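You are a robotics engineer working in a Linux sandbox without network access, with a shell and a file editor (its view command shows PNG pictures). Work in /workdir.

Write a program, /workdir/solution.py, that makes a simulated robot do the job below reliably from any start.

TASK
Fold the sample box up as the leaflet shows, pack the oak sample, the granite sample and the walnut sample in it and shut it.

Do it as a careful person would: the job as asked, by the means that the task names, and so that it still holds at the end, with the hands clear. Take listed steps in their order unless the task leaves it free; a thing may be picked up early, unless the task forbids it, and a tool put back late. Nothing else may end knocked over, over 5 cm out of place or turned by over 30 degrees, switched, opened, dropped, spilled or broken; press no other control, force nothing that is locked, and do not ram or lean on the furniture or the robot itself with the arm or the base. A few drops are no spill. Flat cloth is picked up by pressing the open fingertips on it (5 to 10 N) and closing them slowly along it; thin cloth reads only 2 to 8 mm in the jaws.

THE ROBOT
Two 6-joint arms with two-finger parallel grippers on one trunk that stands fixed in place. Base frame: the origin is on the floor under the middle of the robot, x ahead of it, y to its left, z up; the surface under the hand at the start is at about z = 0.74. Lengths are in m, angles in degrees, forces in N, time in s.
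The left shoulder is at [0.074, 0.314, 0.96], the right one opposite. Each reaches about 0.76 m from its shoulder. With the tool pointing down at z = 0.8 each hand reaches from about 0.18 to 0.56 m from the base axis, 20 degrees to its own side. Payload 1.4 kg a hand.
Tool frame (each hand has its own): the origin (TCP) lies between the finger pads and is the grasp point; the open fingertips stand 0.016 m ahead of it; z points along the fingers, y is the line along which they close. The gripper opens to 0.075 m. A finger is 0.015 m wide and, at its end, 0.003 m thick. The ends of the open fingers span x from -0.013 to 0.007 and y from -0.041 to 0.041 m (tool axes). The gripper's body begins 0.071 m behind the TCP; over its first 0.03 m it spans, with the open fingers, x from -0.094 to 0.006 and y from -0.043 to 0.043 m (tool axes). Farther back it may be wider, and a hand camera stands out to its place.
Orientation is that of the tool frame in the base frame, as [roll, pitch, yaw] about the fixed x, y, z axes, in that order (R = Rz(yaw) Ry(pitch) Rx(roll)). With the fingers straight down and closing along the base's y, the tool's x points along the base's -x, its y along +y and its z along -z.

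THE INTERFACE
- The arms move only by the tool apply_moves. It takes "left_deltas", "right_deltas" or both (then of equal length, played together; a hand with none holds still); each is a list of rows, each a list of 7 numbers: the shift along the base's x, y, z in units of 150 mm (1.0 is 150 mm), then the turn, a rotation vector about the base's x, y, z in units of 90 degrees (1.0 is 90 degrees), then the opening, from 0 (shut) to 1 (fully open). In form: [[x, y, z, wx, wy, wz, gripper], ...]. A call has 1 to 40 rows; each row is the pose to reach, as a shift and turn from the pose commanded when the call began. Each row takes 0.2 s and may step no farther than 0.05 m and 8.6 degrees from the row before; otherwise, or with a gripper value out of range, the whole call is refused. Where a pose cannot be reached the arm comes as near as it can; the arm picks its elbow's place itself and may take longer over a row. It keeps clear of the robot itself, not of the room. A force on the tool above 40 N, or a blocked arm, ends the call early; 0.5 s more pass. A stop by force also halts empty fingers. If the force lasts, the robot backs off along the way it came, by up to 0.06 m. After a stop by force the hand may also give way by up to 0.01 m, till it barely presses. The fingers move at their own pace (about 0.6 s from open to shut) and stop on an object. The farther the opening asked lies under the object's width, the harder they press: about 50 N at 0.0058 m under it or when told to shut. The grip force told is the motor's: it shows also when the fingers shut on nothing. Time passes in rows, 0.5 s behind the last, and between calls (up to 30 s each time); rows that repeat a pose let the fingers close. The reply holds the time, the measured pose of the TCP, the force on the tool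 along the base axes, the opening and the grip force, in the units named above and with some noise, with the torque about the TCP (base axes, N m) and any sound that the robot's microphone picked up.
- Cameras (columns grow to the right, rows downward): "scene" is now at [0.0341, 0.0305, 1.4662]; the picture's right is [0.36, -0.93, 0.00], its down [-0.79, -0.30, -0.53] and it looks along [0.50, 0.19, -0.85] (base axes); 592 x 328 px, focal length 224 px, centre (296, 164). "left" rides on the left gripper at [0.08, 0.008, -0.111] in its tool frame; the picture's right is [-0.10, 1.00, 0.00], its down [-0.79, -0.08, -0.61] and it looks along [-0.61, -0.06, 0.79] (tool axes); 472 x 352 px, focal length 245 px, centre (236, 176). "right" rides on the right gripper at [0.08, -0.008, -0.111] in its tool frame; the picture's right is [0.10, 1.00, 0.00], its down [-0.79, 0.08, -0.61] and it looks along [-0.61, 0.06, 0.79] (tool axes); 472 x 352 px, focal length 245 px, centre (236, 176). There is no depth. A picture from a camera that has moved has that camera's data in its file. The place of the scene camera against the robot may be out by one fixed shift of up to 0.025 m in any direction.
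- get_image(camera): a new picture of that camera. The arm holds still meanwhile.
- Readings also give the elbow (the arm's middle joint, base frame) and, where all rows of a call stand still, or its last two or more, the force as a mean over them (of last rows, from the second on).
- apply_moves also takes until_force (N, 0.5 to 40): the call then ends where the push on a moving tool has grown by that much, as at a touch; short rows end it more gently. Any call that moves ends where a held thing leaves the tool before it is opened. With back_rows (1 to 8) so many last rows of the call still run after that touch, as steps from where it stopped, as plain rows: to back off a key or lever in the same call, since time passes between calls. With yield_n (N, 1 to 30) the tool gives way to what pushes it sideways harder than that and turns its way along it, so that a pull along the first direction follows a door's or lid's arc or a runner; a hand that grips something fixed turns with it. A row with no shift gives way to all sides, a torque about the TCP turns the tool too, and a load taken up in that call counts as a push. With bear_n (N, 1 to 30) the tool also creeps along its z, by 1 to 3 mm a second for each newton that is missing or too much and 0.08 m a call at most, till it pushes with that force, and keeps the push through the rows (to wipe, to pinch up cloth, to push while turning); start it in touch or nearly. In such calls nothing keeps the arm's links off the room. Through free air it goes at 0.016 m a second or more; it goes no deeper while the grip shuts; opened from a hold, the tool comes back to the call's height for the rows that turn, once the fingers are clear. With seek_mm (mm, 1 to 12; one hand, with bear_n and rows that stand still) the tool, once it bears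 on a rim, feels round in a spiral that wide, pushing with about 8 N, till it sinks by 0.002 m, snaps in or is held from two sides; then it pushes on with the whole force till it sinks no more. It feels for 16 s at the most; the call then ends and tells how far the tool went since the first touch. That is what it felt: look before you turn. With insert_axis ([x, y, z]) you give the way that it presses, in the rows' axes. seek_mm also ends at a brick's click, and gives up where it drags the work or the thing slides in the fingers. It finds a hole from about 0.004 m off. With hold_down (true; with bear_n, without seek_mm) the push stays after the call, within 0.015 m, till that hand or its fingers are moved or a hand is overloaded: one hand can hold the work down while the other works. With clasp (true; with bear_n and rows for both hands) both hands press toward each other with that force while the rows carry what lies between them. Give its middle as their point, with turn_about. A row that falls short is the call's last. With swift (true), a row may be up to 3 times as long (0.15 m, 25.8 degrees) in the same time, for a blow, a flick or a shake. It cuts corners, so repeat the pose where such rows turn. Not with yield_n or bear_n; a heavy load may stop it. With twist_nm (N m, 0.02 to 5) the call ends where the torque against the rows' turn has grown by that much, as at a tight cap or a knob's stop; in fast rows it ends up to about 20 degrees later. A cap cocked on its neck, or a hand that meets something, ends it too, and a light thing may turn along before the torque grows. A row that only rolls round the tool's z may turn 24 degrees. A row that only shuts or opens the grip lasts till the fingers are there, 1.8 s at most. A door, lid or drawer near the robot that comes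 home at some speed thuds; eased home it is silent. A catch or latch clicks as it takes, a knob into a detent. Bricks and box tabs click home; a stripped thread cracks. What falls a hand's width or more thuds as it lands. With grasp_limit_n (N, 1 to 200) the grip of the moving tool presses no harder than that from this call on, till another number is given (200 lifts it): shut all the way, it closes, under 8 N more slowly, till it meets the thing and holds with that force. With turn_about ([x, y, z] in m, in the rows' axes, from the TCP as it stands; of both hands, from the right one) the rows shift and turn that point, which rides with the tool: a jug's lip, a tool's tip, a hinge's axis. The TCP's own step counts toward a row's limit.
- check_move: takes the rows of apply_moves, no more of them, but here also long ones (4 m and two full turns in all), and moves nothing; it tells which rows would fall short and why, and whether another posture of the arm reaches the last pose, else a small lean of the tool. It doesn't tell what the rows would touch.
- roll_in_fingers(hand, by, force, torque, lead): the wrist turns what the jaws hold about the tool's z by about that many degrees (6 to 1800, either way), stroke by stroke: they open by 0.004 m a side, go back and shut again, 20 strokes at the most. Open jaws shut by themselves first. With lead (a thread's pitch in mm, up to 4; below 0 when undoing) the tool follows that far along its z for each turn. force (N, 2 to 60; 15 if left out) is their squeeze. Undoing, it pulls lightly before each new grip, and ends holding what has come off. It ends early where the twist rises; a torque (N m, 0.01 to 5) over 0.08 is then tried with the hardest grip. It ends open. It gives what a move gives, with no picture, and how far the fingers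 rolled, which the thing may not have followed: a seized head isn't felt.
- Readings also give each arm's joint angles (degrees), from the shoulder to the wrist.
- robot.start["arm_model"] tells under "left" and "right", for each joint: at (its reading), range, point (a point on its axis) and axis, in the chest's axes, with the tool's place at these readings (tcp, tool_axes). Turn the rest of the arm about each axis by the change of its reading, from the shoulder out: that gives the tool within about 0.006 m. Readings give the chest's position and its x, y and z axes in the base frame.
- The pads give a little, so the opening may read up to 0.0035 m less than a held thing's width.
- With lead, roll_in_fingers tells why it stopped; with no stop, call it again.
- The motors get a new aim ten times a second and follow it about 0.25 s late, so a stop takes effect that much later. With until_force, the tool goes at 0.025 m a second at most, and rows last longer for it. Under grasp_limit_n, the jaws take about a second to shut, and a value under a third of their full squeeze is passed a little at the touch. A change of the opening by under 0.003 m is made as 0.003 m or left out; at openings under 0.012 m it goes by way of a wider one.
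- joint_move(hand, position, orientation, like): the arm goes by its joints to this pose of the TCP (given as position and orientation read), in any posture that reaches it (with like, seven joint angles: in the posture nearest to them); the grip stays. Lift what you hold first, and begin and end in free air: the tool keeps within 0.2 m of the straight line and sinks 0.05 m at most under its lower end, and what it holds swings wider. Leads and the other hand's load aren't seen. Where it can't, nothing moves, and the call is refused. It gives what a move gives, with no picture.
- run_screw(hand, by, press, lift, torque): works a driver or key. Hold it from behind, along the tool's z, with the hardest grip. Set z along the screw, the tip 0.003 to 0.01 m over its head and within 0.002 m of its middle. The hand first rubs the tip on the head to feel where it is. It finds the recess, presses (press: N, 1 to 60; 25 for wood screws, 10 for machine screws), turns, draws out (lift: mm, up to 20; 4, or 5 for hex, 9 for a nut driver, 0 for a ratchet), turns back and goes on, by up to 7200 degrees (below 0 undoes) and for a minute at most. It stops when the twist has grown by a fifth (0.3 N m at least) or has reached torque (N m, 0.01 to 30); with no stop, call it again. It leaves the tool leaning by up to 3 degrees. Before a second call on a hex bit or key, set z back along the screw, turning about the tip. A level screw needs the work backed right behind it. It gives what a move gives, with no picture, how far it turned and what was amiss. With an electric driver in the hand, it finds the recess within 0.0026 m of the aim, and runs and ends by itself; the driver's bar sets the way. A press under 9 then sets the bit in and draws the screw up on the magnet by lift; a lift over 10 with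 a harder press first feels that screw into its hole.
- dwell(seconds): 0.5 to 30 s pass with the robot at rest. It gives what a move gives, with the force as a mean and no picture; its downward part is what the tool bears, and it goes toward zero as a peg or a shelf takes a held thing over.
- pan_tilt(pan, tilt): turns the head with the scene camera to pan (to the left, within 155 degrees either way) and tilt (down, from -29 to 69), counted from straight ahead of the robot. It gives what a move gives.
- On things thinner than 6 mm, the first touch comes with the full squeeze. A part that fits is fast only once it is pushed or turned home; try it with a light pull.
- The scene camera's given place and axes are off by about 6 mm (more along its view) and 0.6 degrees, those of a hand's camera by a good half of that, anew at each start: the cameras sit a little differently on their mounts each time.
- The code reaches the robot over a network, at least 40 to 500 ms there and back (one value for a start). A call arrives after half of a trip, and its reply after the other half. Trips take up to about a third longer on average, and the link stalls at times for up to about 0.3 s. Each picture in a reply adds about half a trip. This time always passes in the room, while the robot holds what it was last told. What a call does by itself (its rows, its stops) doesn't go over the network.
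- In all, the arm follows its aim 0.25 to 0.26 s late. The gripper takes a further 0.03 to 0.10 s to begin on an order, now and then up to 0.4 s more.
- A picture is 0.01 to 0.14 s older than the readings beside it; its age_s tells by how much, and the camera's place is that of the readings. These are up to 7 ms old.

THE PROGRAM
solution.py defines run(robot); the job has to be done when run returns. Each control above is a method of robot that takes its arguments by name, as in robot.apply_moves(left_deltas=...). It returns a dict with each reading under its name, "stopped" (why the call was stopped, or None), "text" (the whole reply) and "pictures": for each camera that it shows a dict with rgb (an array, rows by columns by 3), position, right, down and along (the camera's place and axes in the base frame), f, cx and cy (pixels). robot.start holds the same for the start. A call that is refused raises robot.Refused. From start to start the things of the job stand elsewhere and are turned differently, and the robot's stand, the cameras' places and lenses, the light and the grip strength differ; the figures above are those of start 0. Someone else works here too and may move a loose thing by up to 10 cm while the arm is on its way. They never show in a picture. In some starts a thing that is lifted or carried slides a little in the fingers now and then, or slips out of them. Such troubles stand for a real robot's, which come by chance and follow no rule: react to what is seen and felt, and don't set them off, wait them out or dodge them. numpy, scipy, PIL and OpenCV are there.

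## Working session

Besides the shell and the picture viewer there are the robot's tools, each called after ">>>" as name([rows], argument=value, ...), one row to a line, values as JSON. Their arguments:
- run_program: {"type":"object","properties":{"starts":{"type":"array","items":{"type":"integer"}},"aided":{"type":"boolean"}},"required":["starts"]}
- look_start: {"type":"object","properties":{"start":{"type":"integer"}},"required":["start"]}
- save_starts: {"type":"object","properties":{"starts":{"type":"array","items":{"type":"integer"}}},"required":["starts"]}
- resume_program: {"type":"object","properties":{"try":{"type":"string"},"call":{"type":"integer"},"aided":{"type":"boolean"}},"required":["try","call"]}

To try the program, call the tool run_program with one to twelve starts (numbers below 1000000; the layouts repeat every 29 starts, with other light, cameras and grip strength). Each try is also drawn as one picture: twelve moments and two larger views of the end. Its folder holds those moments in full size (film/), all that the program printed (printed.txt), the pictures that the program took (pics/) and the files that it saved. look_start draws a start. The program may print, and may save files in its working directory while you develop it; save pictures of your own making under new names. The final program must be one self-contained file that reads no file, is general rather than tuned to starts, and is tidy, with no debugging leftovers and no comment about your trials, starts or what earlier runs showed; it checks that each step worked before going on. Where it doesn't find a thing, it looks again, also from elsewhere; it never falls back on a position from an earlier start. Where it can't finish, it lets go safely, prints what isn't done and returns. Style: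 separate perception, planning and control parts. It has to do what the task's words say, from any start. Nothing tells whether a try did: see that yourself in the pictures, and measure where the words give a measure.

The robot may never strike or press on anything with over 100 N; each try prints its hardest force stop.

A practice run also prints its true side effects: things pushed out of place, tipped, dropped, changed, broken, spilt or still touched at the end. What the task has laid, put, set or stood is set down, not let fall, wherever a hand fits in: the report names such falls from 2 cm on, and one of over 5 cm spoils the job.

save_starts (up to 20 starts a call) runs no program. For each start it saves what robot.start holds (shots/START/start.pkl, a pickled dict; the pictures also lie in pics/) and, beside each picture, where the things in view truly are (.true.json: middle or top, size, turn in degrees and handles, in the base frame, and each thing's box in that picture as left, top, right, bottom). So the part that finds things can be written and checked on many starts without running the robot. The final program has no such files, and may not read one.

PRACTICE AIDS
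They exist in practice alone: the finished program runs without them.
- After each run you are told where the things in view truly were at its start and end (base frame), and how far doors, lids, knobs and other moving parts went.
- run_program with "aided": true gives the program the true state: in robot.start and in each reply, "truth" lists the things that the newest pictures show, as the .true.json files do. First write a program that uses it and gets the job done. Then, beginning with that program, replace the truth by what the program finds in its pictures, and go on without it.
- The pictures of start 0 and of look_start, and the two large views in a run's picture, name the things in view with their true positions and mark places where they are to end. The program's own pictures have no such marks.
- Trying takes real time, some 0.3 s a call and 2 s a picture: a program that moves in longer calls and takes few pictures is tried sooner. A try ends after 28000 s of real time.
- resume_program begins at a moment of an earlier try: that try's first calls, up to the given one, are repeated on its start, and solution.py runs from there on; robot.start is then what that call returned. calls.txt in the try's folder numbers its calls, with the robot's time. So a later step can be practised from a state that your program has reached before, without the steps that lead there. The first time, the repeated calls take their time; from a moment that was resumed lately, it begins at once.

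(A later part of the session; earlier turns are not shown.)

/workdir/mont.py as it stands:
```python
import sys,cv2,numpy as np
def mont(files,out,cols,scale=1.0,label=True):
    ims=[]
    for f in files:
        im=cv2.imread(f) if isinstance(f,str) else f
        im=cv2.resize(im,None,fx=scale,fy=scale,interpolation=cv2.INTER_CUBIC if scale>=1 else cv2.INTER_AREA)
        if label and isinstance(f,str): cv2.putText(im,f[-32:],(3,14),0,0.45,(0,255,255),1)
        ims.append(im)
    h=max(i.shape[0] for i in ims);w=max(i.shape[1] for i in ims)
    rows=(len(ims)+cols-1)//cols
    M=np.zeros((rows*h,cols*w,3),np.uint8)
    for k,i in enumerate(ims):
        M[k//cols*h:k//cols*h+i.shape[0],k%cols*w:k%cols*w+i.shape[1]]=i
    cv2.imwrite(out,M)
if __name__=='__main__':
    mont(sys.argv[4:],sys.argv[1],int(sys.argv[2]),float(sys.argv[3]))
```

```bash
cd /workdir; grep -E "look|pinch|STEP|says|check" runs/074_start17/log.txt | cut -c1-130 | awk -F'[][]' '$2<=335' | tail -32;  awk -F'[][]' '$2>=335 && $2<=365' runs/074_start17/log.txt | cut -c1-170
```

```text
[57] pinch ('side', -1) 26->132 anchor 26
[72] look at 0.442 -0.124 -31 off [0.6 0.6] -0.5 t0 S- 60/61
[89] look at 0.397 -0.290 48 off [-1.5 -1.6] -0.0 t0
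[89] pinch ('side', -1) 61->157 anchor 46
[105] look at 0.393 -0.285 47 off [-2.4 -2.7] 0.3 t0 S- 75/75
[105] pinch ('side', -1) 75->157 anchor 58
[120] look at 0.391 -0.282 47 off [-2.2 -1.7] 0.2 t0 S- 80/80 FE- -5/-5 BE- -6/-5
[120] pinch ('side', -1) 80->159 anchor 62
[135] look at 0.390 -0.280 47 off [-1.4 -1.8] 0.3 t0 S- 84/83 FE- -9/-8 BE- -10/-8
[135] pinch ('side', -1) 84->161 anchor 65
[150] look at 0.388 -0.279 47 off [-1.5 -1.5] 0.1 t0 S- 87/85
[150] STEP 2 folding up the near side 412s
[150] pinch ('side', 1) 0->50 anchor 18
[165] look at 0.393 -0.282 47 off [-1.2 -2.4] 0.2 t0 S+ 16/18
[165] pinch ('side', 1) 16->67 anchor 23
[180] look at 0.400 -0.290 48 off [-2.  -3.4] -0.4 t0 S+ 28/29
[180] pinch ('side', 1) 28->132 anchor 27
[195] look at 0.400 -0.290 48 off [-1.9 -3.4] -0.4 t0 S+ 62/62
[195] pinch ('side', 1) 62->157 anchor 47
[211] look at 0.401 -0.291 48 off [-1.5 -2.4] -0.3 t0 S+ 74/75
[211] pinch ('side', 1) 74->157 anchor 57
[226] look at 0.402 -0.291 48 off [-1.9 -2.9] -0.4 t0 S+ 79/79 FE+ -5/-5 BE+ -5/-5
[226] pinch ('side', 1) 79->159 anchor 60
[241] look at 0.403 -0.292 48 off [-1.6 -2.6] -0.5 t0 S+ 82/82 FE+ -10/-9 BE+ -9/-9
[241] pinch ('side', 1) 82->161 anchor 63
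[256] look at 0.404 -0.292 47 off [-1.3 -3.3] -0.5 t0 S+ 85/85
[256] STEP 3 folding in the front ears 632s
[273] look at 0.391 -0.275 89 off [-1.1 -2. ] -0.1 t0
[299] look at 0.391 -0.274 89 off [-1.3 -1. ] 0.1 t0
[320] look at 0.392 -0.275 89 off [-2.3 -0.6] 0.4 t0 S+ 81/80 FE+ 90/86
[335] look at 0.390 -0.275 89 off [-2.2 -0.6] -0.1 t0 S- 82/81 FE- 90/-10
[335] STEP 4 rolling over the front wall 768s
[335]   track 411 0.85 0.5s
[335] look at 0.390 -0.275 89 off [-2.2 -0.6] -0.1 t0 S- 82/81 FE- 90/-10
[335] STEP 4 rolling over the front wall 768s
[340]   hover 117 0.78 [ 0.2 -1.1  0.2]
[342]     r tip [-205   -5  -25] err [ 4  1 -3] [0 0 0] F [-8 -2 -2] w59/60  TO=-2 IN=-2 FE-=88
[344]     r tip [-134   -7   77] err [ 2 -1  0] [0 0 0] F [-5 -2 -1] w59/60  FR=65 TO=8 IN=7
[346]     r tip [-68  -6  56] err [-1  1 -4] [0 1 0] F [-4 -1  6] w60/60  FR=95 TO=51 IN=13 S+=79 FE+=119 FE-=124
[348]     r tip [-65  -7  55] err [-2  1 -1] [1 1 0] F [-1  4  6] w50/50  TO=59 FE+=114 FE-=115
[350]     r tip [-60  -7  55] err [ 2 -5 14] [-1 -1  0] F [ 0  4 15] w38/38  FR=93 TO=64 IN=16 S+=83 S-=83
[352]     r tip [-64  -7  42] err [ 0 -5 35] [-1  0  0] F [ 0  4 30] w38/37  FR=91 TO=77 IN=23 S+=92 S-=92
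[354]     r tip [-74  -7  39] err [-1 -6 31] [-1  1  0] F [ 2  6 24] w8/0  TO=51 IN=124 FE+=90 FE-=90
[356]     r tip [-70  -8  15] err [ 2 -7  7] [-1 -1  0] F [1 0 4] w40/40  FR=87 TO=53 IN=98
[358]     r tip [-73   4  68] err [ 0 -3  0] [-1  0  0] F [ 1  0 -3] w40/40  FR=53 TO=39 IN=69 S+=85 FE+=86 S-=86 FE-=88
[365]   track 260 0.48 0.2s
```

```bash
cd /workdir; grep -E "look|STEP|says|check" runs/074_start5/log.txt | cut -c1-130 | awk -F'[][]' '$2<=492';  awk -F'[][]' '$2>=492 && $2<=555' runs/074_start5/log.txt | cut -c1-170
```

```text
[0] STEP 0 finding the blank 0s
[27] STEP 1 folding up the far side 45s
[42] look at 0.332 -0.351 9 off [-1.9  2.8] -0.5 t0 S- 5/5
[57] look at 0.334 -0.337 8 off [-1.9  2.4] -0.7 t0 S- 15/15
[72] look at 0.341 -0.318 4 off [-1.4  2.8] -0.7 t0 S- 20/22
[87] look at 0.348 -0.299 0 off [-2.1  3.7] -0.8 t0 S- 25/27
[95] says: stopped in row 24 (right hand): the held thing left the tool; the commanded pose is now the measured one
[106] look at 0.355 -0.273 -6 off [-0.7  3.5] -0.2 t0 S- 52/53
[121] look at 0.354 -0.271 -6 off [-1.3  4.9] 0.1 t0 S- 70/71
[138] look at 0.384 -0.493 48 off [ 1.4 -0.8] -0.2 t0
[153] look at 0.381 -0.490 48 off [ 1.3 -1.4] -0.2 t0 S- 78/78
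[168] look at 0.376 -0.484 47 off [ 1.  -0.1] -0.7 t0 S- 80/81
[183] look at 0.373 -0.479 47 off [ 1.4 -0.8] -0.8 t0 FE- -2/-2 BE- -2/-2
[198] look at 0.371 -0.477 47 off [ 2.1 -0.4] -0.1 t0 S- 86/85 FE- -10/-9 BE- -10/-9
[198] STEP 2 folding up the near side 554s
[213] look at 0.371 -0.476 47 off [ 1.3 -1.1] -0.2 t0 S+ 6/8
[228] look at 0.371 -0.477 47 off [ 1.9 -1. ] -0.2 t0 S+ 18/21
[243] look at 0.379 -0.482 47 off [ 1.4 -1.2] -0.9 t0 S+ 24/27
[258] look at 0.399 -0.496 48 off [ 1.  -1.1] -0.9 t0 S+ 36/38
[273] look at 0.399 -0.496 48 off [ 1.1 -1.9] -0.9 t0 S+ 65/68
[289] look at 0.400 -0.496 48 off [ 2.  -1.2] -0.9 t0 S+ 76/77
[304] look at 0.402 -0.497 48 off [ 2.3 -1. ] -0.9 t0 S+ 80/82 FE+ -6/-6 BE+ -6/-6
[319] look at 0.402 -0.497 48 off [ 1.8 -1.3] -0.8 t0 S+ 84/84
[334] look at 0.403 -0.497 48 off [ 2.6 -1.1] -0.7 t0 FE+ -12/-12 BE+ -12/-12
[334] STEP 3 folding in the front ears 852s
[351] look at 0.370 -0.479 75 off [ 1.7 -0.7] -0.5 t0
[378] look at 0.370 -0.478 76 off [2.1 0.6] -0.4 t0
[396] look at 0.371 -0.478 76 off [2.5 0.6] -0.4 t0
[411] look at 0.380 -0.480 77 off [ 1.7 -0.4] -0.7 t0 S+ 79/78 FE+ 95/92
[423] look at 0.379 -0.479 77 off [1.1 0.5] -0.7 t0
[438] look at 0.356 -0.475 72 off [ 1.9 -0.2] 0.1 t0 FE- 1/-9
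[450] look at 0.356 -0.475 72 off [1.3 0.4] 0.1 t0 FE- 1/2
[465] look at 0.330 -0.469 66 off [2.5 0.1] -0.7 t0
[477] look at 0.330 -0.468 66 off [2.4 0.7] -0.7 t0 FE- 4/10
[492] look at 0.326 -0.468 66 off [ 1.1 -0.3] -0.5 t0 S- 82/83 FE- 91/91
[492] STEP 4 rolling over the front wall 1223s
[492]   track 382 0.79 0.5s
[492] look at 0.326 -0.468 66 off [ 1.1 -0.3] -0.5 t0 S- 82/83 FE- 91/91
[492] STEP 4 rolling over the front wall 1223s
[500]   hover 134 0.87 [-0.3  1.5  0. ]
[502]     r tip [  28 -104   22] err [-2  1  0] [0 0 0] F [0 4 2] w50/50 
[504]     r tip [  28 -104   21] err [-1  1 -1] [0 0 0] F [-1  1  2] w2/0  S-=90
[506]     r tip [  56 -128   21] err [-1  3 -2] [0 0 0] F [-1 -4 -1] w2/0 
[508]     r tip [  57 -128   20] err [ 0  3 -2] [0 0 0] F [0 1 0] w50/50  S-=85
[510]     r tip [  55 -128   79] err [-1  3 -3] [0 0 0] F [ 0  0 -2] w50/50 
[517]   track 411 0.78 0.3s
[517] look at 0.363 -0.474 75 off [0.4 0.7] -1.0 t0
[522]   hover 92 0.95 [-1.2 -0.6  0.3]
[524]     l tip [252   4   0] err [ 2  3 -3] [ 1 -1  0] F [ 6  7 10] w0/0 
[529]   hover 98 0.58 [-2.1 -4.   0.3]
[531]     r tip [-210   -8  -21] err [2 1 2] [0 0 0] F [-11  -2  -2] w59/60 
[533]     r tip [-133   -7   78] err [5 2 1] [ 1 -1  0] F [-6 -3  0] w59/60  FR=64 TO=7 IN=6 BA=3 S+=80
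[535]     r tip [-76  -6  58] err [-7  5 -3] [1 2 0] F [-5  0  6] w60/60  FR=103 TO=42 IN=11 S+=71 FE+=148 S-=71 FE-=149
[537]     r tip [-71  -6  55] err [-5  5  0] [ 1  1 -1] F [-3  0  6] w50/50  TO=54 S-=70 FE-=147
[539]     r tip [-66  -6  57] err [-1 -1 17] [0 0 0] F [ 2  4 17] w38/38 
[541]     r tip [-67  -6  54] err [-1 -1 47] [0 0 0] F [ 1  2 32] w38/37  TO=57 IN=9 FE+=150 FE-=150
[543]     r tip [-51  -5  54] err [22  0 46] [ 0 -5  0] F [ 5  3 27] w0/0  TO=64 IN=7 S+=73 FE+=153 S-=73 FE-=153
[545]     r tip [-69  -6  54] err [ 6 -1 46] [ 0 -2 -1] F [ 1  3 25] w40/40 
[547]     r tip [-79  -6  73] err [-4 -9  5] [-2  1  0] F [-3 -5  0] w40/40  FR=95 TO=43 IN=3 FE+=109 FE-=109
[554]   track 147 0.29 0.2s
```

```bash
cd /workdir; ls; wc -l prog/*.py dbg.py; cat mk.sh rs.sh last.sh
```

```text
__pycache__
dbg.py
exp
last.sh
mk.sh
mont.py
pics
prog
resume.pkl
rs.sh
runs
shots
solution.py
src
start0
tab.py
v
  289 prog/p1_geo.py
  383 prog/p2_see.py
  360 prog/p4_plan.py
  229 prog/p5_ctl.py
  303 prog/p6_job.py
  132 dbg.py
 1696 total
#!/bin/bash
# mk.sh [final | python lines appended after the practice layer]
cd /workdir
if [ "$1" = final ]; then cat prog/p*.py > solution.py; else cat prog/p*.py dbg.py > solution.py; for l in "$@"; do if [ -f "$l" ]; then cat "$l"; else echo "$l"; fi >> solution.py; done; fi
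python3 -m py_compile solution.py
#!/bin/bash
# rs.sh run call [run call ...]
cd /workdir; python3 - "$@" <<'P'
import pickle,glob,sys
out=[]
for r,n in zip(sys.argv[1::2],map(int,sys.argv[2::2])):
    d=glob.glob(f'runs/{r}*')[0];m=pickle.load(open(d+'/states.pkl','rb'));assert n in m,sorted(m)
    t=[float(l.split()[1]) for l in open(d+'/calls.txt') if l.split()[0]==str(n)][0];out.append((t,n,m))
pickle.dump(out,open('resume.pkl','wb'))
P
#!/bin/bash
# montage of the pictures of the last run: last.sh cols scale [skip]
cd /workdir; R=${RUN:-$(ls -d runs/* | tail -1)}; echo $R
python3 - <<P
import glob,cv2,numpy as np
from mont import mont
fs=[f for f in sorted(glob.glob('$R/pics/*.png')) if not f.split('/')[-1].startswith('000')]
fs=fs[${3:-0}:][:${4:-12}]
ims=[]
for f in fs:
    i=cv2.imread(f)
    if 'scene' not in f: i=i[::-1,::-1]
    else: i=i[:,60:532]
    i=(255*(i/255.)**0.75).astype('u1').copy()
    cv2.putText(i,f.split('/')[-1][:-4],(3,14),0,0.5,(0,255,255),1);ims.append(i)
mont(ims,'v/a.png',${1:-3},${2:-1.2})
P
```

```bash
cd /workdir; cat prog/p1_geo.py
```

```text
"""Fold the sample box as its leaflet shows, pack the three samples in it and shut it.

Poses are 4 x 4 matrices in metres. Numbers written out are in millimetres, degrees and newtons.
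The file has five parts: models, perception, planning, control and the job.
"""
import copy
import itertools
from collections import namedtuple

import cv2
import numpy as np
from scipy.ndimage import map_coordinates
from scipy.optimize import least_squares
from scipy.spatial.transform import Rotation

X, Y, Z = np.eye(3)
TABLE = 0.74


class Trouble(Exception):
    """A step cannot be done."""


# ---------------------------------------------------------------------------------------------
# Models: poses, the box, the samples, the hand and the arm
# ---------------------------------------------------------------------------------------------

def unit(v):
    return np.asarray(v, float) / np.linalg.norm(v)


def sin(deg):
    return np.sin(np.radians(deg))


def cos(deg):
    return np.cos(np.radians(deg))


def wrap(deg):
    return (deg + 180) % 360 - 180


def heading(v):
    return np.degrees(np.arctan2(v[1], v[0]))


def spin(vector):
    return cv2.Rodrigues(np.asarray(vector, float))[0]


def unspin(R):
    return Rotation.from_matrix(R[:3, :3]).as_rotvec()


def pose(p=(0, 0, 0), R=np.eye(3)):
    T = np.eye(4)
    T[:3, :3], T[:3, 3] = R, p
    return T


def from_axes(p, axes):
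    return pose(p, Rotation.from_matrix(np.array(axes).T).as_matrix())


def shift(x=0, y=0, z=0):
    return pose(np.array([x, y, z]) / 1000)


def turn(axis, deg, about=(0, 0, 0)):
    R, centre = spin(unit(axis) * np.radians(deg)), np.array(about) / 1000
    return pose(centre - R @ centre, R)


def nudge(x):
    """A small change of pose: three shifts and three turns."""
    return pose(np.asarray(x[:3]) / 1000, spin(np.radians(x[3:])))


def offset(T):
    return np.r_[T[:3, 3] * 1000, np.degrees(unspin(T))]


def inverse(T):
    return pose(-T[:3, :3].T @ T[:3, 3], T[:3, :3].T)


def apply(T, points):
    return np.asarray(points) @ T[:3, :3].T + T[:3, 3]


def blend(A, B, s):
    R = spin(s * unspin(B[:3, :3] @ A[:3, :3].T)) @ A[:3, :3]
    return pose(A[:3, 3] + s * (B[:3, 3] - A[:3, 3]), R)


def apart(A, B):
    """Distance and angle between two poses."""
    angle = np.degrees(np.linalg.norm(unspin(A[:3, :3] @ B[:3, :3].T)))
    return 1000 * np.linalg.norm(A[:3, 3] - B[:3, 3]), angle


def up(T, height):
    return shift(z=height) @ T


def on_table(x, y, yaw=0, z=TABLE):
    return pose([x, y, z]) @ turn(Z, yaw)


# The box frame lies on the table under the middle of the floor: x from the front wall to the
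# back wall, y toward side +1. Outlines are those of the flat blank. The floor and the back wall
# both turn about the crease between them, so that either of the two may lie on the table.
Panel = namedtuple('Panel', 'parent about axis outline')
Box = namedtuple('Box', 'pose angles')
CARD = 3
WALL = 49
BACK_CREASE = (76.5, 0, 1.5)


def make_panels():
    def mirrored(*half):
        return list(half) + [(x, -y) for x, y in half[::-1]]

    panels = {
        'floor': Panel(None, BACK_CREASE, Y, mirrored((-76.5, 101.5), (76.5, 101.5))),
        'front': Panel('floor', (-76.5, 0, 1.5), Y, mirrored((-125.6, 101), (-76.5, 101))),
        'top': Panel('front', (-125.6, 0, 1.5), Y, mirrored((-132.4, 98.5), (-125.6, 98.5))),
        'inner': Panel('top', (-132.4, 0, 1.5), Y, mirrored((-180.3, 96), (-132.4, 98.5))),
        'back': Panel(None, BACK_CREASE, -Y, mirrored((76.5, 100.5), (125.4, 100.5))),
        'lid': Panel('back', (125.4, 0, 1.5), -Y, mirrored((125.4, 97), (269.5, 97))),
        'tuck': Panel('lid', (269.5, 0, 1.5), -Y, mirrored((269.5, 91), (310, 79.5)))}
    for s in (1, -1):
        def sided(*points):
            return [(x, s * y) for x, y in points][::s]

        panels['side', s] = Panel('floor', (0, s * 101.5, 1.5), s * X, sided(
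            (-73.2, 150.5), (73.2, 150.5), (73.2, 101.5), (-73.2, 101.5)))
        panels['front ear', s] = Panel(('side', s), (-73.2, 0, 1.5), Y, sided(
            (-133, 103), (-133, 139.5), (-114, 148.7), (-73.2, 148.7), (-73.2, 103)))
        panels['back ear', s] = Panel(('side', s), (73.2, 0, 1.5), -Y, sided(
            (73.2, 148), (111, 148), (130, 138.5), (130, 103), (73.2, 103)))
        panels['wing', s] = Panel('lid', (0, s * 97, 1.5), s * X, sided(
            (131, 97), (137, 111), (149, 123), (173, 137.3), (246, 137.3), (263, 97)))
    return panels


def lineage(name):
    return [] if name is None else [name] + lineage(PANELS[name].parent)


PANELS = make_panels()
NAMES = list(PANELS)
MOVES_WITH = np.array([[hinge in lineage(name) for hinge in NAMES] for name in NAMES])
OUTLINES = [np.c_[p.outline, [CARD / 2] * len(p.outline)] / 1000 for p in PANELS.values()]


def bent(box, angles):
    return Box(box.pose, {**box.angles, **angles})


def frames(box):
    """For each panel, the pose that takes its points from the flat blank to where they are."""
    out = {None: box.pose}
    for name, p in PANELS.items():
        out[name] = out[p.parent] @ turn(p.axis, box.angles.get(name, 0), p.about)
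    return np.array([out[name] for name in NAMES])


def frame(box, name):
    return frames(box)[NAMES.index(name)]


def corners(box):
    return [apply(T, outline) for T, outline in zip(frames(box), OUTLINES)]


# A sample's frame lies under its middle, with x along its length and toward its label.
Sample = namedtuple('Sample', 'pose score')
SAMPLES = ('oak', 'granite', 'walnut')
SAMPLE_SIZE = (75, 50, 19)
BOARD = 9

DOWN = pose(R=np.diag([-1., 1, -1]))
TIP = 16
OPEN = 75
FINGER_ENDS = np.array([[5.4, 39.2, TIP], [5.4, -39.2, TIP]]) / 1000
# Outer corners of the camera and of the gripper's body, in the tool frame.
BULK = np.array([(x, s * y, z) for s in (1, -1) for x, y, z in
                 ((97, 29, -98), (111, 29, -116), (12, 55, -71), (-94, 55, -71))]) / 1000


def hand_hulls(T, width):
    """Convex pieces that cover the fingers and the gripper's body."""
    slices = [(TIP, -5, 3), (0, -20, 6), (-52, -66, 22), (-72, -84, 22)]
    parts = [[(x, s * (width / 2 + y), z) for z, back, thick in piece for x in (7, back)
              for y in (0, thick)] for s in (1, -1) for piece in (slices[:2], slices[1:])]
    parts.append(list(itertools.product((-94, 12), (-62, 62), (-69, -100))))
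    return [apply(T, np.array(part) / 1000) for part in parts]


def link_hulls(T, joints):
    """Convex pieces that cover the links and the hand's camera."""
    cube = np.array(list(itertools.product((-0.04, 0.04), repeat=3)))
    ends = [*joints[1:5], apply(T, [-0.044, 0, -0.1]), apply(T, [0.07, 0, -0.13])]
    return [np.r_[a + cube, b + cube] for a, b in zip(ends, ends[1:])]


JOINTS = [0, 1, 3, 4, 5, 6]


class Chain:
    """Kinematics of one arm, in the base frame; joint angles are in radians."""

    def __init__(self, model, chest):
        self.at = np.radians(model['at'])[JOINTS]
        self.range = np.radians(model['range'])[JOINTS]
        self.point = apply(chest, np.array(model['point'])[JOINTS])
        self.axis = np.array([chest[:3, :3] @ unit(a) for a in np.array(model['axis'])[JOINTS]])
        self.tool = chest @ from_axes(model['tcp'], model['tool_axes'])

    def corrected(self, x):
        """The same arm with offsets x[:6] in its joints and x[6:12] in its stand."""
        stand = pose(self.point[0]) @ nudge(x[6:12]) @ pose(-self.point[0])
        chain = copy.copy(self)
        chain.at = self.at - np.radians(x[:6])
        chain.point = apply(stand, self.point)
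        chain.axis = self.axis @ stand[:3, :3].T
        chain.tool = stand @ self.tool
        return chain

    def forward(self, q):
        """The tool's pose, its Jacobian and the places of the joints."""
        R, t, points, axes = np.eye(3), np.zeros(3), np.empty((6, 3)), np.empty((6, 3))
        for i in range(6):
            points[i], axes[i] = R @ self.point[i] + t, R @ self.axis[i]
            Ri = spin(self.axis[i] * (q[i] - self.at[i]))
            t, R = t + R @ (self.point[i] - Ri @ self.point[i]), R @ Ri
        T = pose(t, R) @ self.tool
        return T, np.r_[np.cross(axes, T[:3, 3] - points).T, axes.T], points

    def solve(self, T, q, room=0.0):
        """Joint angles near q for the pose T, so far from their stops, and whether they reach it."""
        weight, limits = np.array([1, 1, 1, 0.2, 0.2, 0.2]), self.range + [room, -room]
        for _ in range(40):
            q = np.clip(q, *limits.T)
            now, J, _ = self.forward(q)
            miss = weight * np.r_[T[:3, 3] - now[:3, 3], unspin(T[:3, :3] @ now[:3, :3].T)]
            if np.linalg.norm(miss) < 1e-4:
                break
            J = weight[:, None] * J
            step = np.linalg.solve(J.T @ J + 1e-4 * np.eye(6), J.T @ miss)
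            q = q + step * 0.35 / max(np.abs(step).max(), 0.35)
        return np.clip(q, *limits.T), np.linalg.norm(miss) < 0.002

    def search(self, T, q, room=0.0):
        """As solve, but also from other postures."""
        facing = heading(T[:3, 3] - 0.2 * T[:3, 2] - self.point[0])
        postures = ([20, 80, 70, 90, 0], [50, 60, 10, 90, 0], [20, 100, 40, 50, -60],
                    [20, 100, 40, 130, 60])
        for seed in [q] + [np.radians([facing, *rest]) for rest in postures]:
            q, reached = self.solve(T, seed, room)
            if reached:
                break
        return q, reached

    def bearing(self, T):
        return heading(T[:3, 3] - self.point[0])

    def inward(self, T):
        """The level direction from a pose to the shoulder."""
        return unit((self.point[0] - T[:3, 3]) * [1, 1, 0])

    def spans(self, T):
        """A quick test of whether the wrist is near enough to the shoulder."""
        wrist = apply(T, [-0.044, 0, -0.24]) - self.point[0]
        return np.hypot(np.hypot(*wrist[:2]) - 0.02, wrist[2] - 0.041) < 0.506

    def follows(self, poses, q, room=0.05):
        """Whether the arm can go through these poses without changing its posture."""
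        if not all(self.spans(T) for T in poses):
            return False
        q, reached = self.search(poses[0], q, room)
        for T in poses[1:]:
            if reached:
                q, reached = self.solve(T, q, room)
        return reached
```

```bash
cd /workdir; cat prog/p2_see.py
```

```text
# ---------------------------------------------------------------------------------------------
# Perception
# ---------------------------------------------------------------------------------------------

class Picture:
    """A picture with its camera, its colours measured against grey, and what the arms hide."""

    def __init__(self, shot, grey=None):
        self.f, self.centre = shot['f'], np.array([shot['cx'], shot['cy']]) - 0.5
        self.T = from_axes(shot['position'], [shot['right'], shot['down'], shot['along']])
        self.spread = np.array([1.2] * 3 + [0.2] * 3)
        rgb = cv2.GaussianBlur(shot['rgb'].astype('f4'), (0, 0), 0.7) + 3
        self.light = np.log(rgb.mean(2))
        colour = np.log(rgb[..., :1] / rgb[..., 1:])
        if grey is None:
            bright = colour[self.light > np.percentile(self.light, 40)]
            low, high = np.percentile(bright[:, 1], [10, 35])
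            grey = bright[(bright[:, 1] >= low) & (bright[:, 1] <= high)].mean(0)
        self.grey = grey
        self.red, self.warm = (colour - grey).transpose(2, 0, 1).copy()
        self.brown = np.maximum(self.warm - 5.5 * np.maximum(self.red - 0.4, 0), -0.1)
        self.free = np.ones_like(self.light)

    def error(self, true_camera):
        """The camera's shift in the base frame and its turn on its mount."""
        return true_camera[:3, 3] - self.T[:3, 3], self.T[:3, :3].T @ true_camera[:3, :3]

    def correct(self, error):
        self.T = pose(error[0]) @ self.T @ pose(R=error[1])
        self.spread = np.array([2] * 3 + [0.2] * 3)

    def pixels(self, points):
        """Pixels of points given in the camera's frame."""
        return points[..., :2] / np.maximum(points[..., 2:], 0.01) * self.f + self.centre

    def rays(self, pixels):
        return np.c_[(pixels - self.centre) / self.f, np.ones(len(pixels))]

    def cover(self, image, points, value, grow=0):
        """Paints the convex hull of points of the base frame into an image of this size."""
        points = apply(inverse(self.T), points)
        if points[:, 2].max() > 0.02:
            hull = cv2.convexHull(np.round(self.pixels(points).clip(-9e3, 9e3)).astype('i4'))
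            cv2.fillConvexPoly(image, hull, value)
            if grow:
                cv2.polylines(image, [hull], True, value, 2 * grow)

    def card(self):
        """1 where the colour is that of card, -1 where it is not, 0 where the view is barred."""
        return np.clip((self.brown - 0.26) / 0.12, -1, 1) * self.free

    def overhead(self, image, xs, ys, z=TABLE):
        """An image of this size resampled on a level grid; 0 outside the view."""
        grid = np.stack([*np.meshgrid(xs, ys, indexing='ij'), np.full((len(xs), len(ys)), z)], -1)
        at = self.pixels(apply(inverse(self.T), grid)).clip(-9e3, 9e3).astype('f4')
        return cv2.remap(image.astype('f4'), at[..., 0], at[..., 1], cv2.INTER_LINEAR)


def read(image, pixels):
    return map_coordinates(image, [pixels[..., 1], pixels[..., 0]], order=1, mode='nearest')


def span(middle, half, step):
    return middle + step * np.arange(-round(half / step), round(half / step) + 1)


# --- the bench ---

Bench = namedtuple('Bench', 'front right shirt')


def find_bench(picture):
    """The x of the table's front edge, the y of its right edge and of the shirt's right edge."""
    step = 0.004
    xs, ys = span(0.45, 0.4, step), span(-0.15, 0.65, step)
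    orange = picture.overhead((picture.red > 0.5) * picture.free, xs, ys, TABLE + 0.015) > 0.5
    count, labels, stats, _ = cv2.connectedComponentsWithStats(orange.astype('u1'))
    if count < 2 or stats[1:, 4].max() * step ** 2 < 0.02:
        return None
    rows, columns = np.nonzero(labels == 1 + stats[1:, 4].argmax())
    shirt, near = ys[int(np.percentile(columns, 1))], int(np.percentile(rows, 1))
    light, warm, free = (picture.overhead(image, xs, ys)
                         for image in (picture.light, picture.warm, picture.free))
    bare = (free > 0.99) & (warm < 0.2)

    def first_edge(axis, start, rows):
        """The first line of the grid below start along which bare table meets the dark."""
        def beside(image, by):
            return np.roll(image, -by, axis)[rows]

        known = beside(bare, 2) & (beside(free, -2) > 0.99)
        dark = (known & (beside(light, 2) - beside(light, -2) > 0.15)).sum(1 - axis)
        lines = np.nonzero((dark * step > 0.12) & (dark > 0.4 * known.sum(1 - axis)))[0]
        lines = lines[(lines < start) & (lines > 3)]
        return int(np.median(lines[lines > lines.max() - 5])) if len(lines) else None

    front = first_edge(0, near + 3, slice(None))
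    right = first_edge(1, np.searchsorted(ys, shirt - 0.3), slice(near, None))
    return None if front is None or right is None else Bench(xs[front], ys[right], shirt)


# --- the box ---

def make_rim():
    """Points along the panels' edges: place, direction, panel and whether on its own crease."""
    def on_crease(ends, panel):
        return np.abs(np.cross(ends - panel.about, panel.axis)).max() < 0.2

    rows = []
    for i, (name, panel) in enumerate(PANELS.items()):
        points = OUTLINES[i] * 1000
        for ends in np.stack([points, np.roll(points, -1, 0)], 1):
            if not any(on_crease(ends, p) for p in PANELS.values() if p.parent == name):
                way = ends[1] - ends[0]
                count = int(np.linalg.norm(way) // 5)
                rows += [[*(ends[0] + way * (k + 0.5) / count) / 1000, *unit(way), i,
                          on_crease(ends, panel)] for k in range(count)]
    rows = np.array(rows)
    return rows[:, :3] * [1, 1, 0], rows[:, 3:6], rows[:, 6].astype(int), rows[:, 7] > 0


RIM_POINT, RIM_WAY, RIM_PANEL, RIM_CREASE = make_rim()
ALL_PANELS = np.ones(len(NAMES), bool)
Edges = namedtuple('Edges', 'pixel normal point panel bare')
Fit = namedtuple('Fit', 'box cameras doubt found share')


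def depths(placed, rays):
    """How far along each ray each panel lies; infinite where the ray misses it."""
    out = np.full((len(placed), len(rays)), np.inf)
    for i, T in enumerate(placed):
        origin, ways = -T[:3, 3] @ T[:3, :3], rays @ T[:3, :3]
        t = (CARD / 2000 - origin[2]) / np.where(np.abs(ways[:, 2]) < 1e-9, 1e-9, ways[:, 2])
        hit = (origin + t[:, None] * ways)[:, None] - OUTLINES[i]
        side = np.roll(OUTLINES[i], -1, 0) - OUTLINES[i]
        inside = (hit[..., 0] * side[:, 1] >= hit[..., 1] * side[:, 0]).all(1) & (t > 0)
        out[i, inside] = t[inside]
    return out


def visible_edges(picture, camera, box, panels):
    """The rim points of the chosen panels that stand out against what lies behind them."""
    placed = inverse(camera) @ frames(box)
    folded = np.array([abs(box.angles.get(name, 0)) > 30 for name in NAMES])
    chosen = panels[RIM_PANEL] & (folded[RIM_PANEL] | ~RIM_CREASE)
    panel = RIM_PANEL[chosen]
    R = placed[panel, :3, :3]
    point = np.einsum('nij,nj->ni', R, RIM_POINT[chosen]) + placed[panel, :3, 3]
    way, face = np.einsum('nij,nj->ni', R, RIM_WAY[chosen]), R[:, :, 2]
    across = np.cross(point, way)
    across *= np.where((across * np.cross(face, way)).sum(1) < 0, -1, 1)[:, None]
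    point = point + face * np.where((across * face).sum(1) > 0, 0.003, 0.0007)[:, None]
    normal = across[:, :2] / np.linalg.norm(across[:, :2], axis=1)[:, None]
    pixel = picture.pixels(point)
    ok = (point[:, 2] > 0.03) & (np.abs(pixel - picture.centre) < picture.centre - 5).all(1)
    ok &= read(picture.free, pixel) > 0.99
    pixel, normal, point, panel = pixel[ok], normal[ok], point[ok], panel[ok]
    before, behind = depths(placed, point), depths(placed, picture.rays(pixel + 4 * normal))
    before[panel, np.arange(len(panel))] = np.inf
    ok = (before.min(0) > 0.985) & (np.abs(behind - point[:, 2]).min(0) > 0.008)
    return Edges(pixel[ok], normal[ok], point[ok], panel[ok], np.isinf(behind.min(0))[ok])


def contrast(picture, edges, steps):
    """How well an edge shows at so many pixels beside each point: 1 is just enough."""
    normal = edges.normal[:, None]
    at = edges.pixel[:, None] + steps[:, None] * normal
    inside, outside = at - 1.3 * normal, at + 1.3 * normal
    colour = (read(picture.brown, inside) - read(picture.brown, outside)) / 0.12
    shade = np.abs(read(picture.light, inside) - read(picture.light, outside)) / 0.1
    return np.where(edges.bare[:, None], colour, shade) * (read(picture.free, at) > 0.99)


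def misses(picture, edges, reach):
    """How many pixels beside each point the edge is seen, and whether one is seen."""
    steps = np.arange(-reach - 0.5, reach + 0.6, 0.5)
    strength = contrast(picture, edges, steps)
    best = (np.minimum(strength, 4) * (1 - 0.4 * (steps / reach) ** 2)).argmax(1)
    best = np.clip(best, 1, len(steps) - 2)
    a, b, c = (strength[np.arange(len(best)), best + k] for k in (-1, 0, 1))
    fraction = np.clip(0.5 * (a - c) / np.minimum(a - 2 * b + c, -1e-6), -1.5, 1.5)
    return steps[best] + 0.5 * fraction, (b > 1) & (a > 0) & (c > 0)


def fit_edges(pictures, box, loose, slack, reaches, panels=ALL_PANELS):
    """Fits the box's pose, its angles and the cameras to the edges seen.

    slack tells how far the pose may be out, loose the same for the angles that may be.
    """
    first_camera = 6 + len(NAMES)
    spread = np.r_[slack, [loose.get(name, 1e-3) for name in NAMES],
                   np.ravel([p.spread for p in pictures])]
    x = np.zeros(len(spread))

    def unpack():
        angles = {name: box.angles.get(name, 0) + d for name, d in zip(NAMES, x[6:])}
        cameras = [p.T @ nudge(d) for p, d in zip(pictures, x[first_camera:].reshape(-1, 6))]
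        return Box(box.pose @ nudge(x[:6]), angles), cameras

    for reach in reaches:
        now, cameras = unpack()
        rows, wanted, trust, tried = [], [], [], 0
        for j, (picture, camera) in enumerate(zip(pictures, cameras)):
            placed, root = inverse(camera) @ frames(now), inverse(camera) @ now.pose
            edges = visible_edges(picture, camera, now, panels)
            miss, seen = misses(picture, edges, reach)
            P, n = edges.point, edges.normal
            g = np.c_[n, -(n * P[:, :2]).sum(1) / P[:, 2]] * picture.f / P[:, 2:]
            J = np.zeros((len(P), len(x)))
            J[:, :3] = g @ root[:3, :3] / 1000
            J[:, 3:6] = np.radians(np.cross(P - root[:3, 3], g) @ root[:3, :3])
            for i, (T, panel) in enumerate(zip(placed, PANELS.values())):
                moment = np.cross(P - apply(T, np.array(panel.about) / 1000), g)
                J[:, 6 + i] = np.radians(moment @ T[:3, :3] @ panel.axis) * MOVES_WITH[edges.panel, i]
            column = first_camera + 6 * j
            J[:, column:column + 6] = -np.c_[g / 1000, np.radians(np.cross(P, g))]
            rows.append(J[seen])
            wanted.append(miss[seen])
            trust.append(np.where(edges.bare, 1, 0.4)[seen])
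            tried += len(P)
        J, miss, trust = map(np.concatenate, (rows, wanted, trust))
        change = np.zeros(len(x))
        for _ in range(6):
            left = miss - J @ change
            weight = trust / (1 + (left / max(0.5, reach / 5)) ** 2) / max(0.7, reach / 2) ** 2
            H = J.T @ (weight[:, None] * J) + np.diag(spread ** -2.0)
            change = np.linalg.solve(H, J.T @ (weight * miss) - x / spread ** 2)
        x = x + change
    found = int((np.abs(left) < 1.2).sum())
    return Fit(*unpack(), np.linalg.inv(H), found, found / max(tried, 1))


def match_outline(pictures, box, reach, yaws, unsure={}):
    """Slides and turns the box's silhouette over the table to where card is seen.

    unsure gives the range of angles that are not known; what these panels sweep is left out.
    """
    step, half = 0.004, 0.36
    x, y = box.pose[:2, 3]
    xs, ys = span(x, half + reach / 1000, step), span(y, half + reach / 1000, step)
    seen = [p.overhead(p.card(), xs, ys) for p in pictures]
    moved = MOVES_WITH[:, [name in unsure for name in NAMES]].any(1)
    firm = list(itertools.compress(corners(box), ~moved))
    swept = [points for name, (low, high) in unsure.items() for angle in np.linspace(low, high, 5)
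             for points in itertools.compress(corners(bent(box, {name: angle})), moved)]
    size = 2 * round(half / step) + 1
    moves = (xs - x)[size // 2:-(size // 2)]
    cost = 2000 * (moves[:, None] ** 2 + moves ** 2)

    def shadow(polygons, turned, eye):
        image = np.zeros((size, size), 'u1')
        for points in polygons:
            rays = apply(turned, points) - eye
            ground = eye + rays * (TABLE - eye[2]) / np.minimum(rays[:, 2:], -0.02)
            cells = (ground[:, 1::-1] - [y, x]) / step + size // 2
            cv2.fillConvexPoly(image, np.round(cells * 16).astype('i4'), 1, shift=4)
        return image

    best = (-np.inf, box.pose)
    for yaw in yaws:
        turned, score = box.pose @ turn(Z, yaw) @ inverse(box.pose), -cost
        for picture, card in zip(pictures, seen):
            eye = picture.T[:3, 3]
            inside = shadow(firm, turned, eye)
            fringe = cv2.dilate(inside, np.ones((9, 9))) > inside | shadow(swept, turned, eye)
            score = score + cv2.matchTemplate(card, inside.astype('f4') - fringe, cv2.TM_CCORR)
        i, j = np.unravel_index(score.argmax(), score.shape)
        if score[i, j] > best[0]:
            best = (score[i, j], pose([moves[i], moves[j], 0]) @ turned @ box.pose)
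    return Box(best[1], box.angles)


def agreement(pictures, box, hinge):
    """How well the panels that move with a hinge agree with the edges and the card seen."""
    placed, score = frames(box), 0
    for picture in pictures:
        edges = visible_edges(picture, picture.T, box, MOVES_WITH[:, NAMES.index(hinge)])
        strength = contrast(picture, edges, np.arange(-1.5, 1.6, 0.75)).max(1, initial=0)
        score += (np.clip(strength, 0, 2) - 0.8).sum()
        covered = np.zeros_like(picture.light)
        for T, outline in zip(placed, OUTLINES):
            picture.cover(covered, apply(T, outline), 1)
        score += (covered * picture.card()).sum() / 25
    return score


def refit_box(pictures, box, slack, reaches, unsure=(), panels=ALL_PANELS):
    """Fits the box, standing on the table, to the edges near where they are expected."""
    loose = {name: 1.5 for name in NAMES if abs(box.angles.get(name, 0)) > 8}
    loose.update(dict.fromkeys(unsure, 6))
    fit = fit_edges(pictures, box, loose, [slack, slack, 0.3, 0.1, 0.1, slack / 3], reaches, panels)
    level = on_table(*fit.box.pose[:2, 3], heading(fit.box.pose[:, 0]))
    return fit._replace(box=Box(level, fit.box.angles))


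def track_box(pictures, box, unsure={}, reach=120):
    """Finds the box anew near where it was, and the unsure angles within their ranges."""
    firm = ~MOVES_WITH[:, [name in unsure for name in NAMES]].any(1)
    box = match_outline(pictures, box, reach, span(0, reach / 4, 3), unsure)
    box = match_outline(pictures, box, 12, span(0, 2, 1), unsure)
    box = refit_box(pictures, box, 6, (8, 5, 3), panels=firm).box
    for hinge, (low, high) in unsure.items():
        angles = np.arange(low, high + 1, 1.5 if hinge in ('floor', 'back', 'lid') else 3)
        scores = [agreement(pictures, bent(box, {hinge: angle}), hinge) for angle in angles]
        box = bent(box, {hinge: angles[np.argmax(scores)]})
    return refit_box(pictures, box, 6, (4, 3, 2, 2), unsure)


def convincing(fit):
    return fit.found > 50 and fit.share > 0.5


def find_box(picture, angles, unsure={}):
    """Searches the whole table for the box."""
    box = Box(on_table(0.45, -0.2), angles)
    return match_outline([picture], box, 300, range(0, 360, 4), unsure)


# --- calibration ---

ARM_SPREAD = np.r_[0.7, 0.7, 1, 2.5, 2.5, 2.5, [5] * 3, [0.4] * 3, [3.5] * 3, [0.4] * 3]


def fit_camera(picture, box, reach):
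    """Where a camera truly is, from its view of the box."""
    picture = copy.copy(picture)
    for slide, yaws in ((reach, span(0, 9, 3)), (12, span(0, 2, 1))):
        seen = match_outline([picture], box, slide, yaws)
        picture.T = box.pose @ inverse(seen.pose) @ picture.T
    picture.spread = np.array([20] * 3 + [4] * 3)
    return fit_edges([picture], box, {}, [1e-3] * 6, (20, 12, 8, 5, 3, 2, 2))


def find_finger_ends(pictures):
    """The pixels of the two open fingertips, which stay put while the background changes."""
    image = np.exp(np.percentile([p.light for p in pictures], 70, axis=0)).astype('f4')
    half, zoom, ends = 20, 6, []
    for near in pictures[0].pixels(apply(inverse(pictures[0].mount), FINGER_ENDS)):
        window = np.array([[1 / zoom, 0, near[0] - half], [0, 1 / zoom, near[1] - half]])
        patch = cv2.warpAffine(image, window, (2 * half * zoom,) * 2,
                               flags=cv2.WARP_INVERSE_MAP | cv2.INTER_CUBIC)
        dark = patch < (np.median(patch[:6 * zoom]) + np.percentile(patch[-5 * zoom:], 15)) / 2
        labels = cv2.connectedComponents(dark.astype('u1'))[1]
        rows, columns = np.nonzero(labels == np.bincount(labels[-1], dark[-1]).argmax())
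        end = columns[rows <= rows.min() + 2 * zoom].mean(), rows.min()
        ends.append(np.array(end) / zoom + near - half)
    return np.array(ends)


def calibrate_arm(chain, pictures, box, slack):
    """Offsets of the joints, the stand and the camera, from the hand's pictures of the box.

    Returns them with the box as the corrected arm sees it, or None if the pictures disagree.
    """
    views = []
    for picture in pictures:
        fit = fit_camera(picture, box, 80)
        if convincing(fit):
            doubt = fit.doubt[-6:, -6:] + np.diag([0.7] * 3 + [0.15] * 3) ** 2
            views.append((picture, inverse(box.pose) @ fit.cameras[0],
                          np.linalg.cholesky(np.linalg.inv(doubt)).T))
    if len(views) < 5:
        return None
    ends, first = find_finger_ends(pictures), pictures[0]
    spread = np.r_[ARM_SPREAD, slack, slack, slack / 5]

    def placed(x):
        return box.pose @ nudge([x[18], x[19], 0, 0, 0, x[20]])

    def residuals(x):
        arm, mount = chain.corrected(x), nudge(x[12:18])
        cameras = [weight @ offset(inverse(arm.forward(p.q)[0] @ p.mount @ mount) @ placed(x) @ seen)
                   for p, seen, weight in views]
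        fingers = first.pixels(apply(inverse(first.mount @ mount), FINGER_ENDS)) - ends
        return np.r_[np.ravel(cameras), fingers.ravel() / 0.4, x / spread]

    best = least_squares(residuals, np.zeros(21), loss='soft_l1', f_scale=2)
    errors = np.sqrt((best.fun[:6 * len(views)].reshape(-1, 6) ** 2).mean(1))
    if (errors < 2.5).sum() < max(5, 0.7 * len(views)):
        return None
    return best.x[:18], Box(placed(best.x), box.angles)
```

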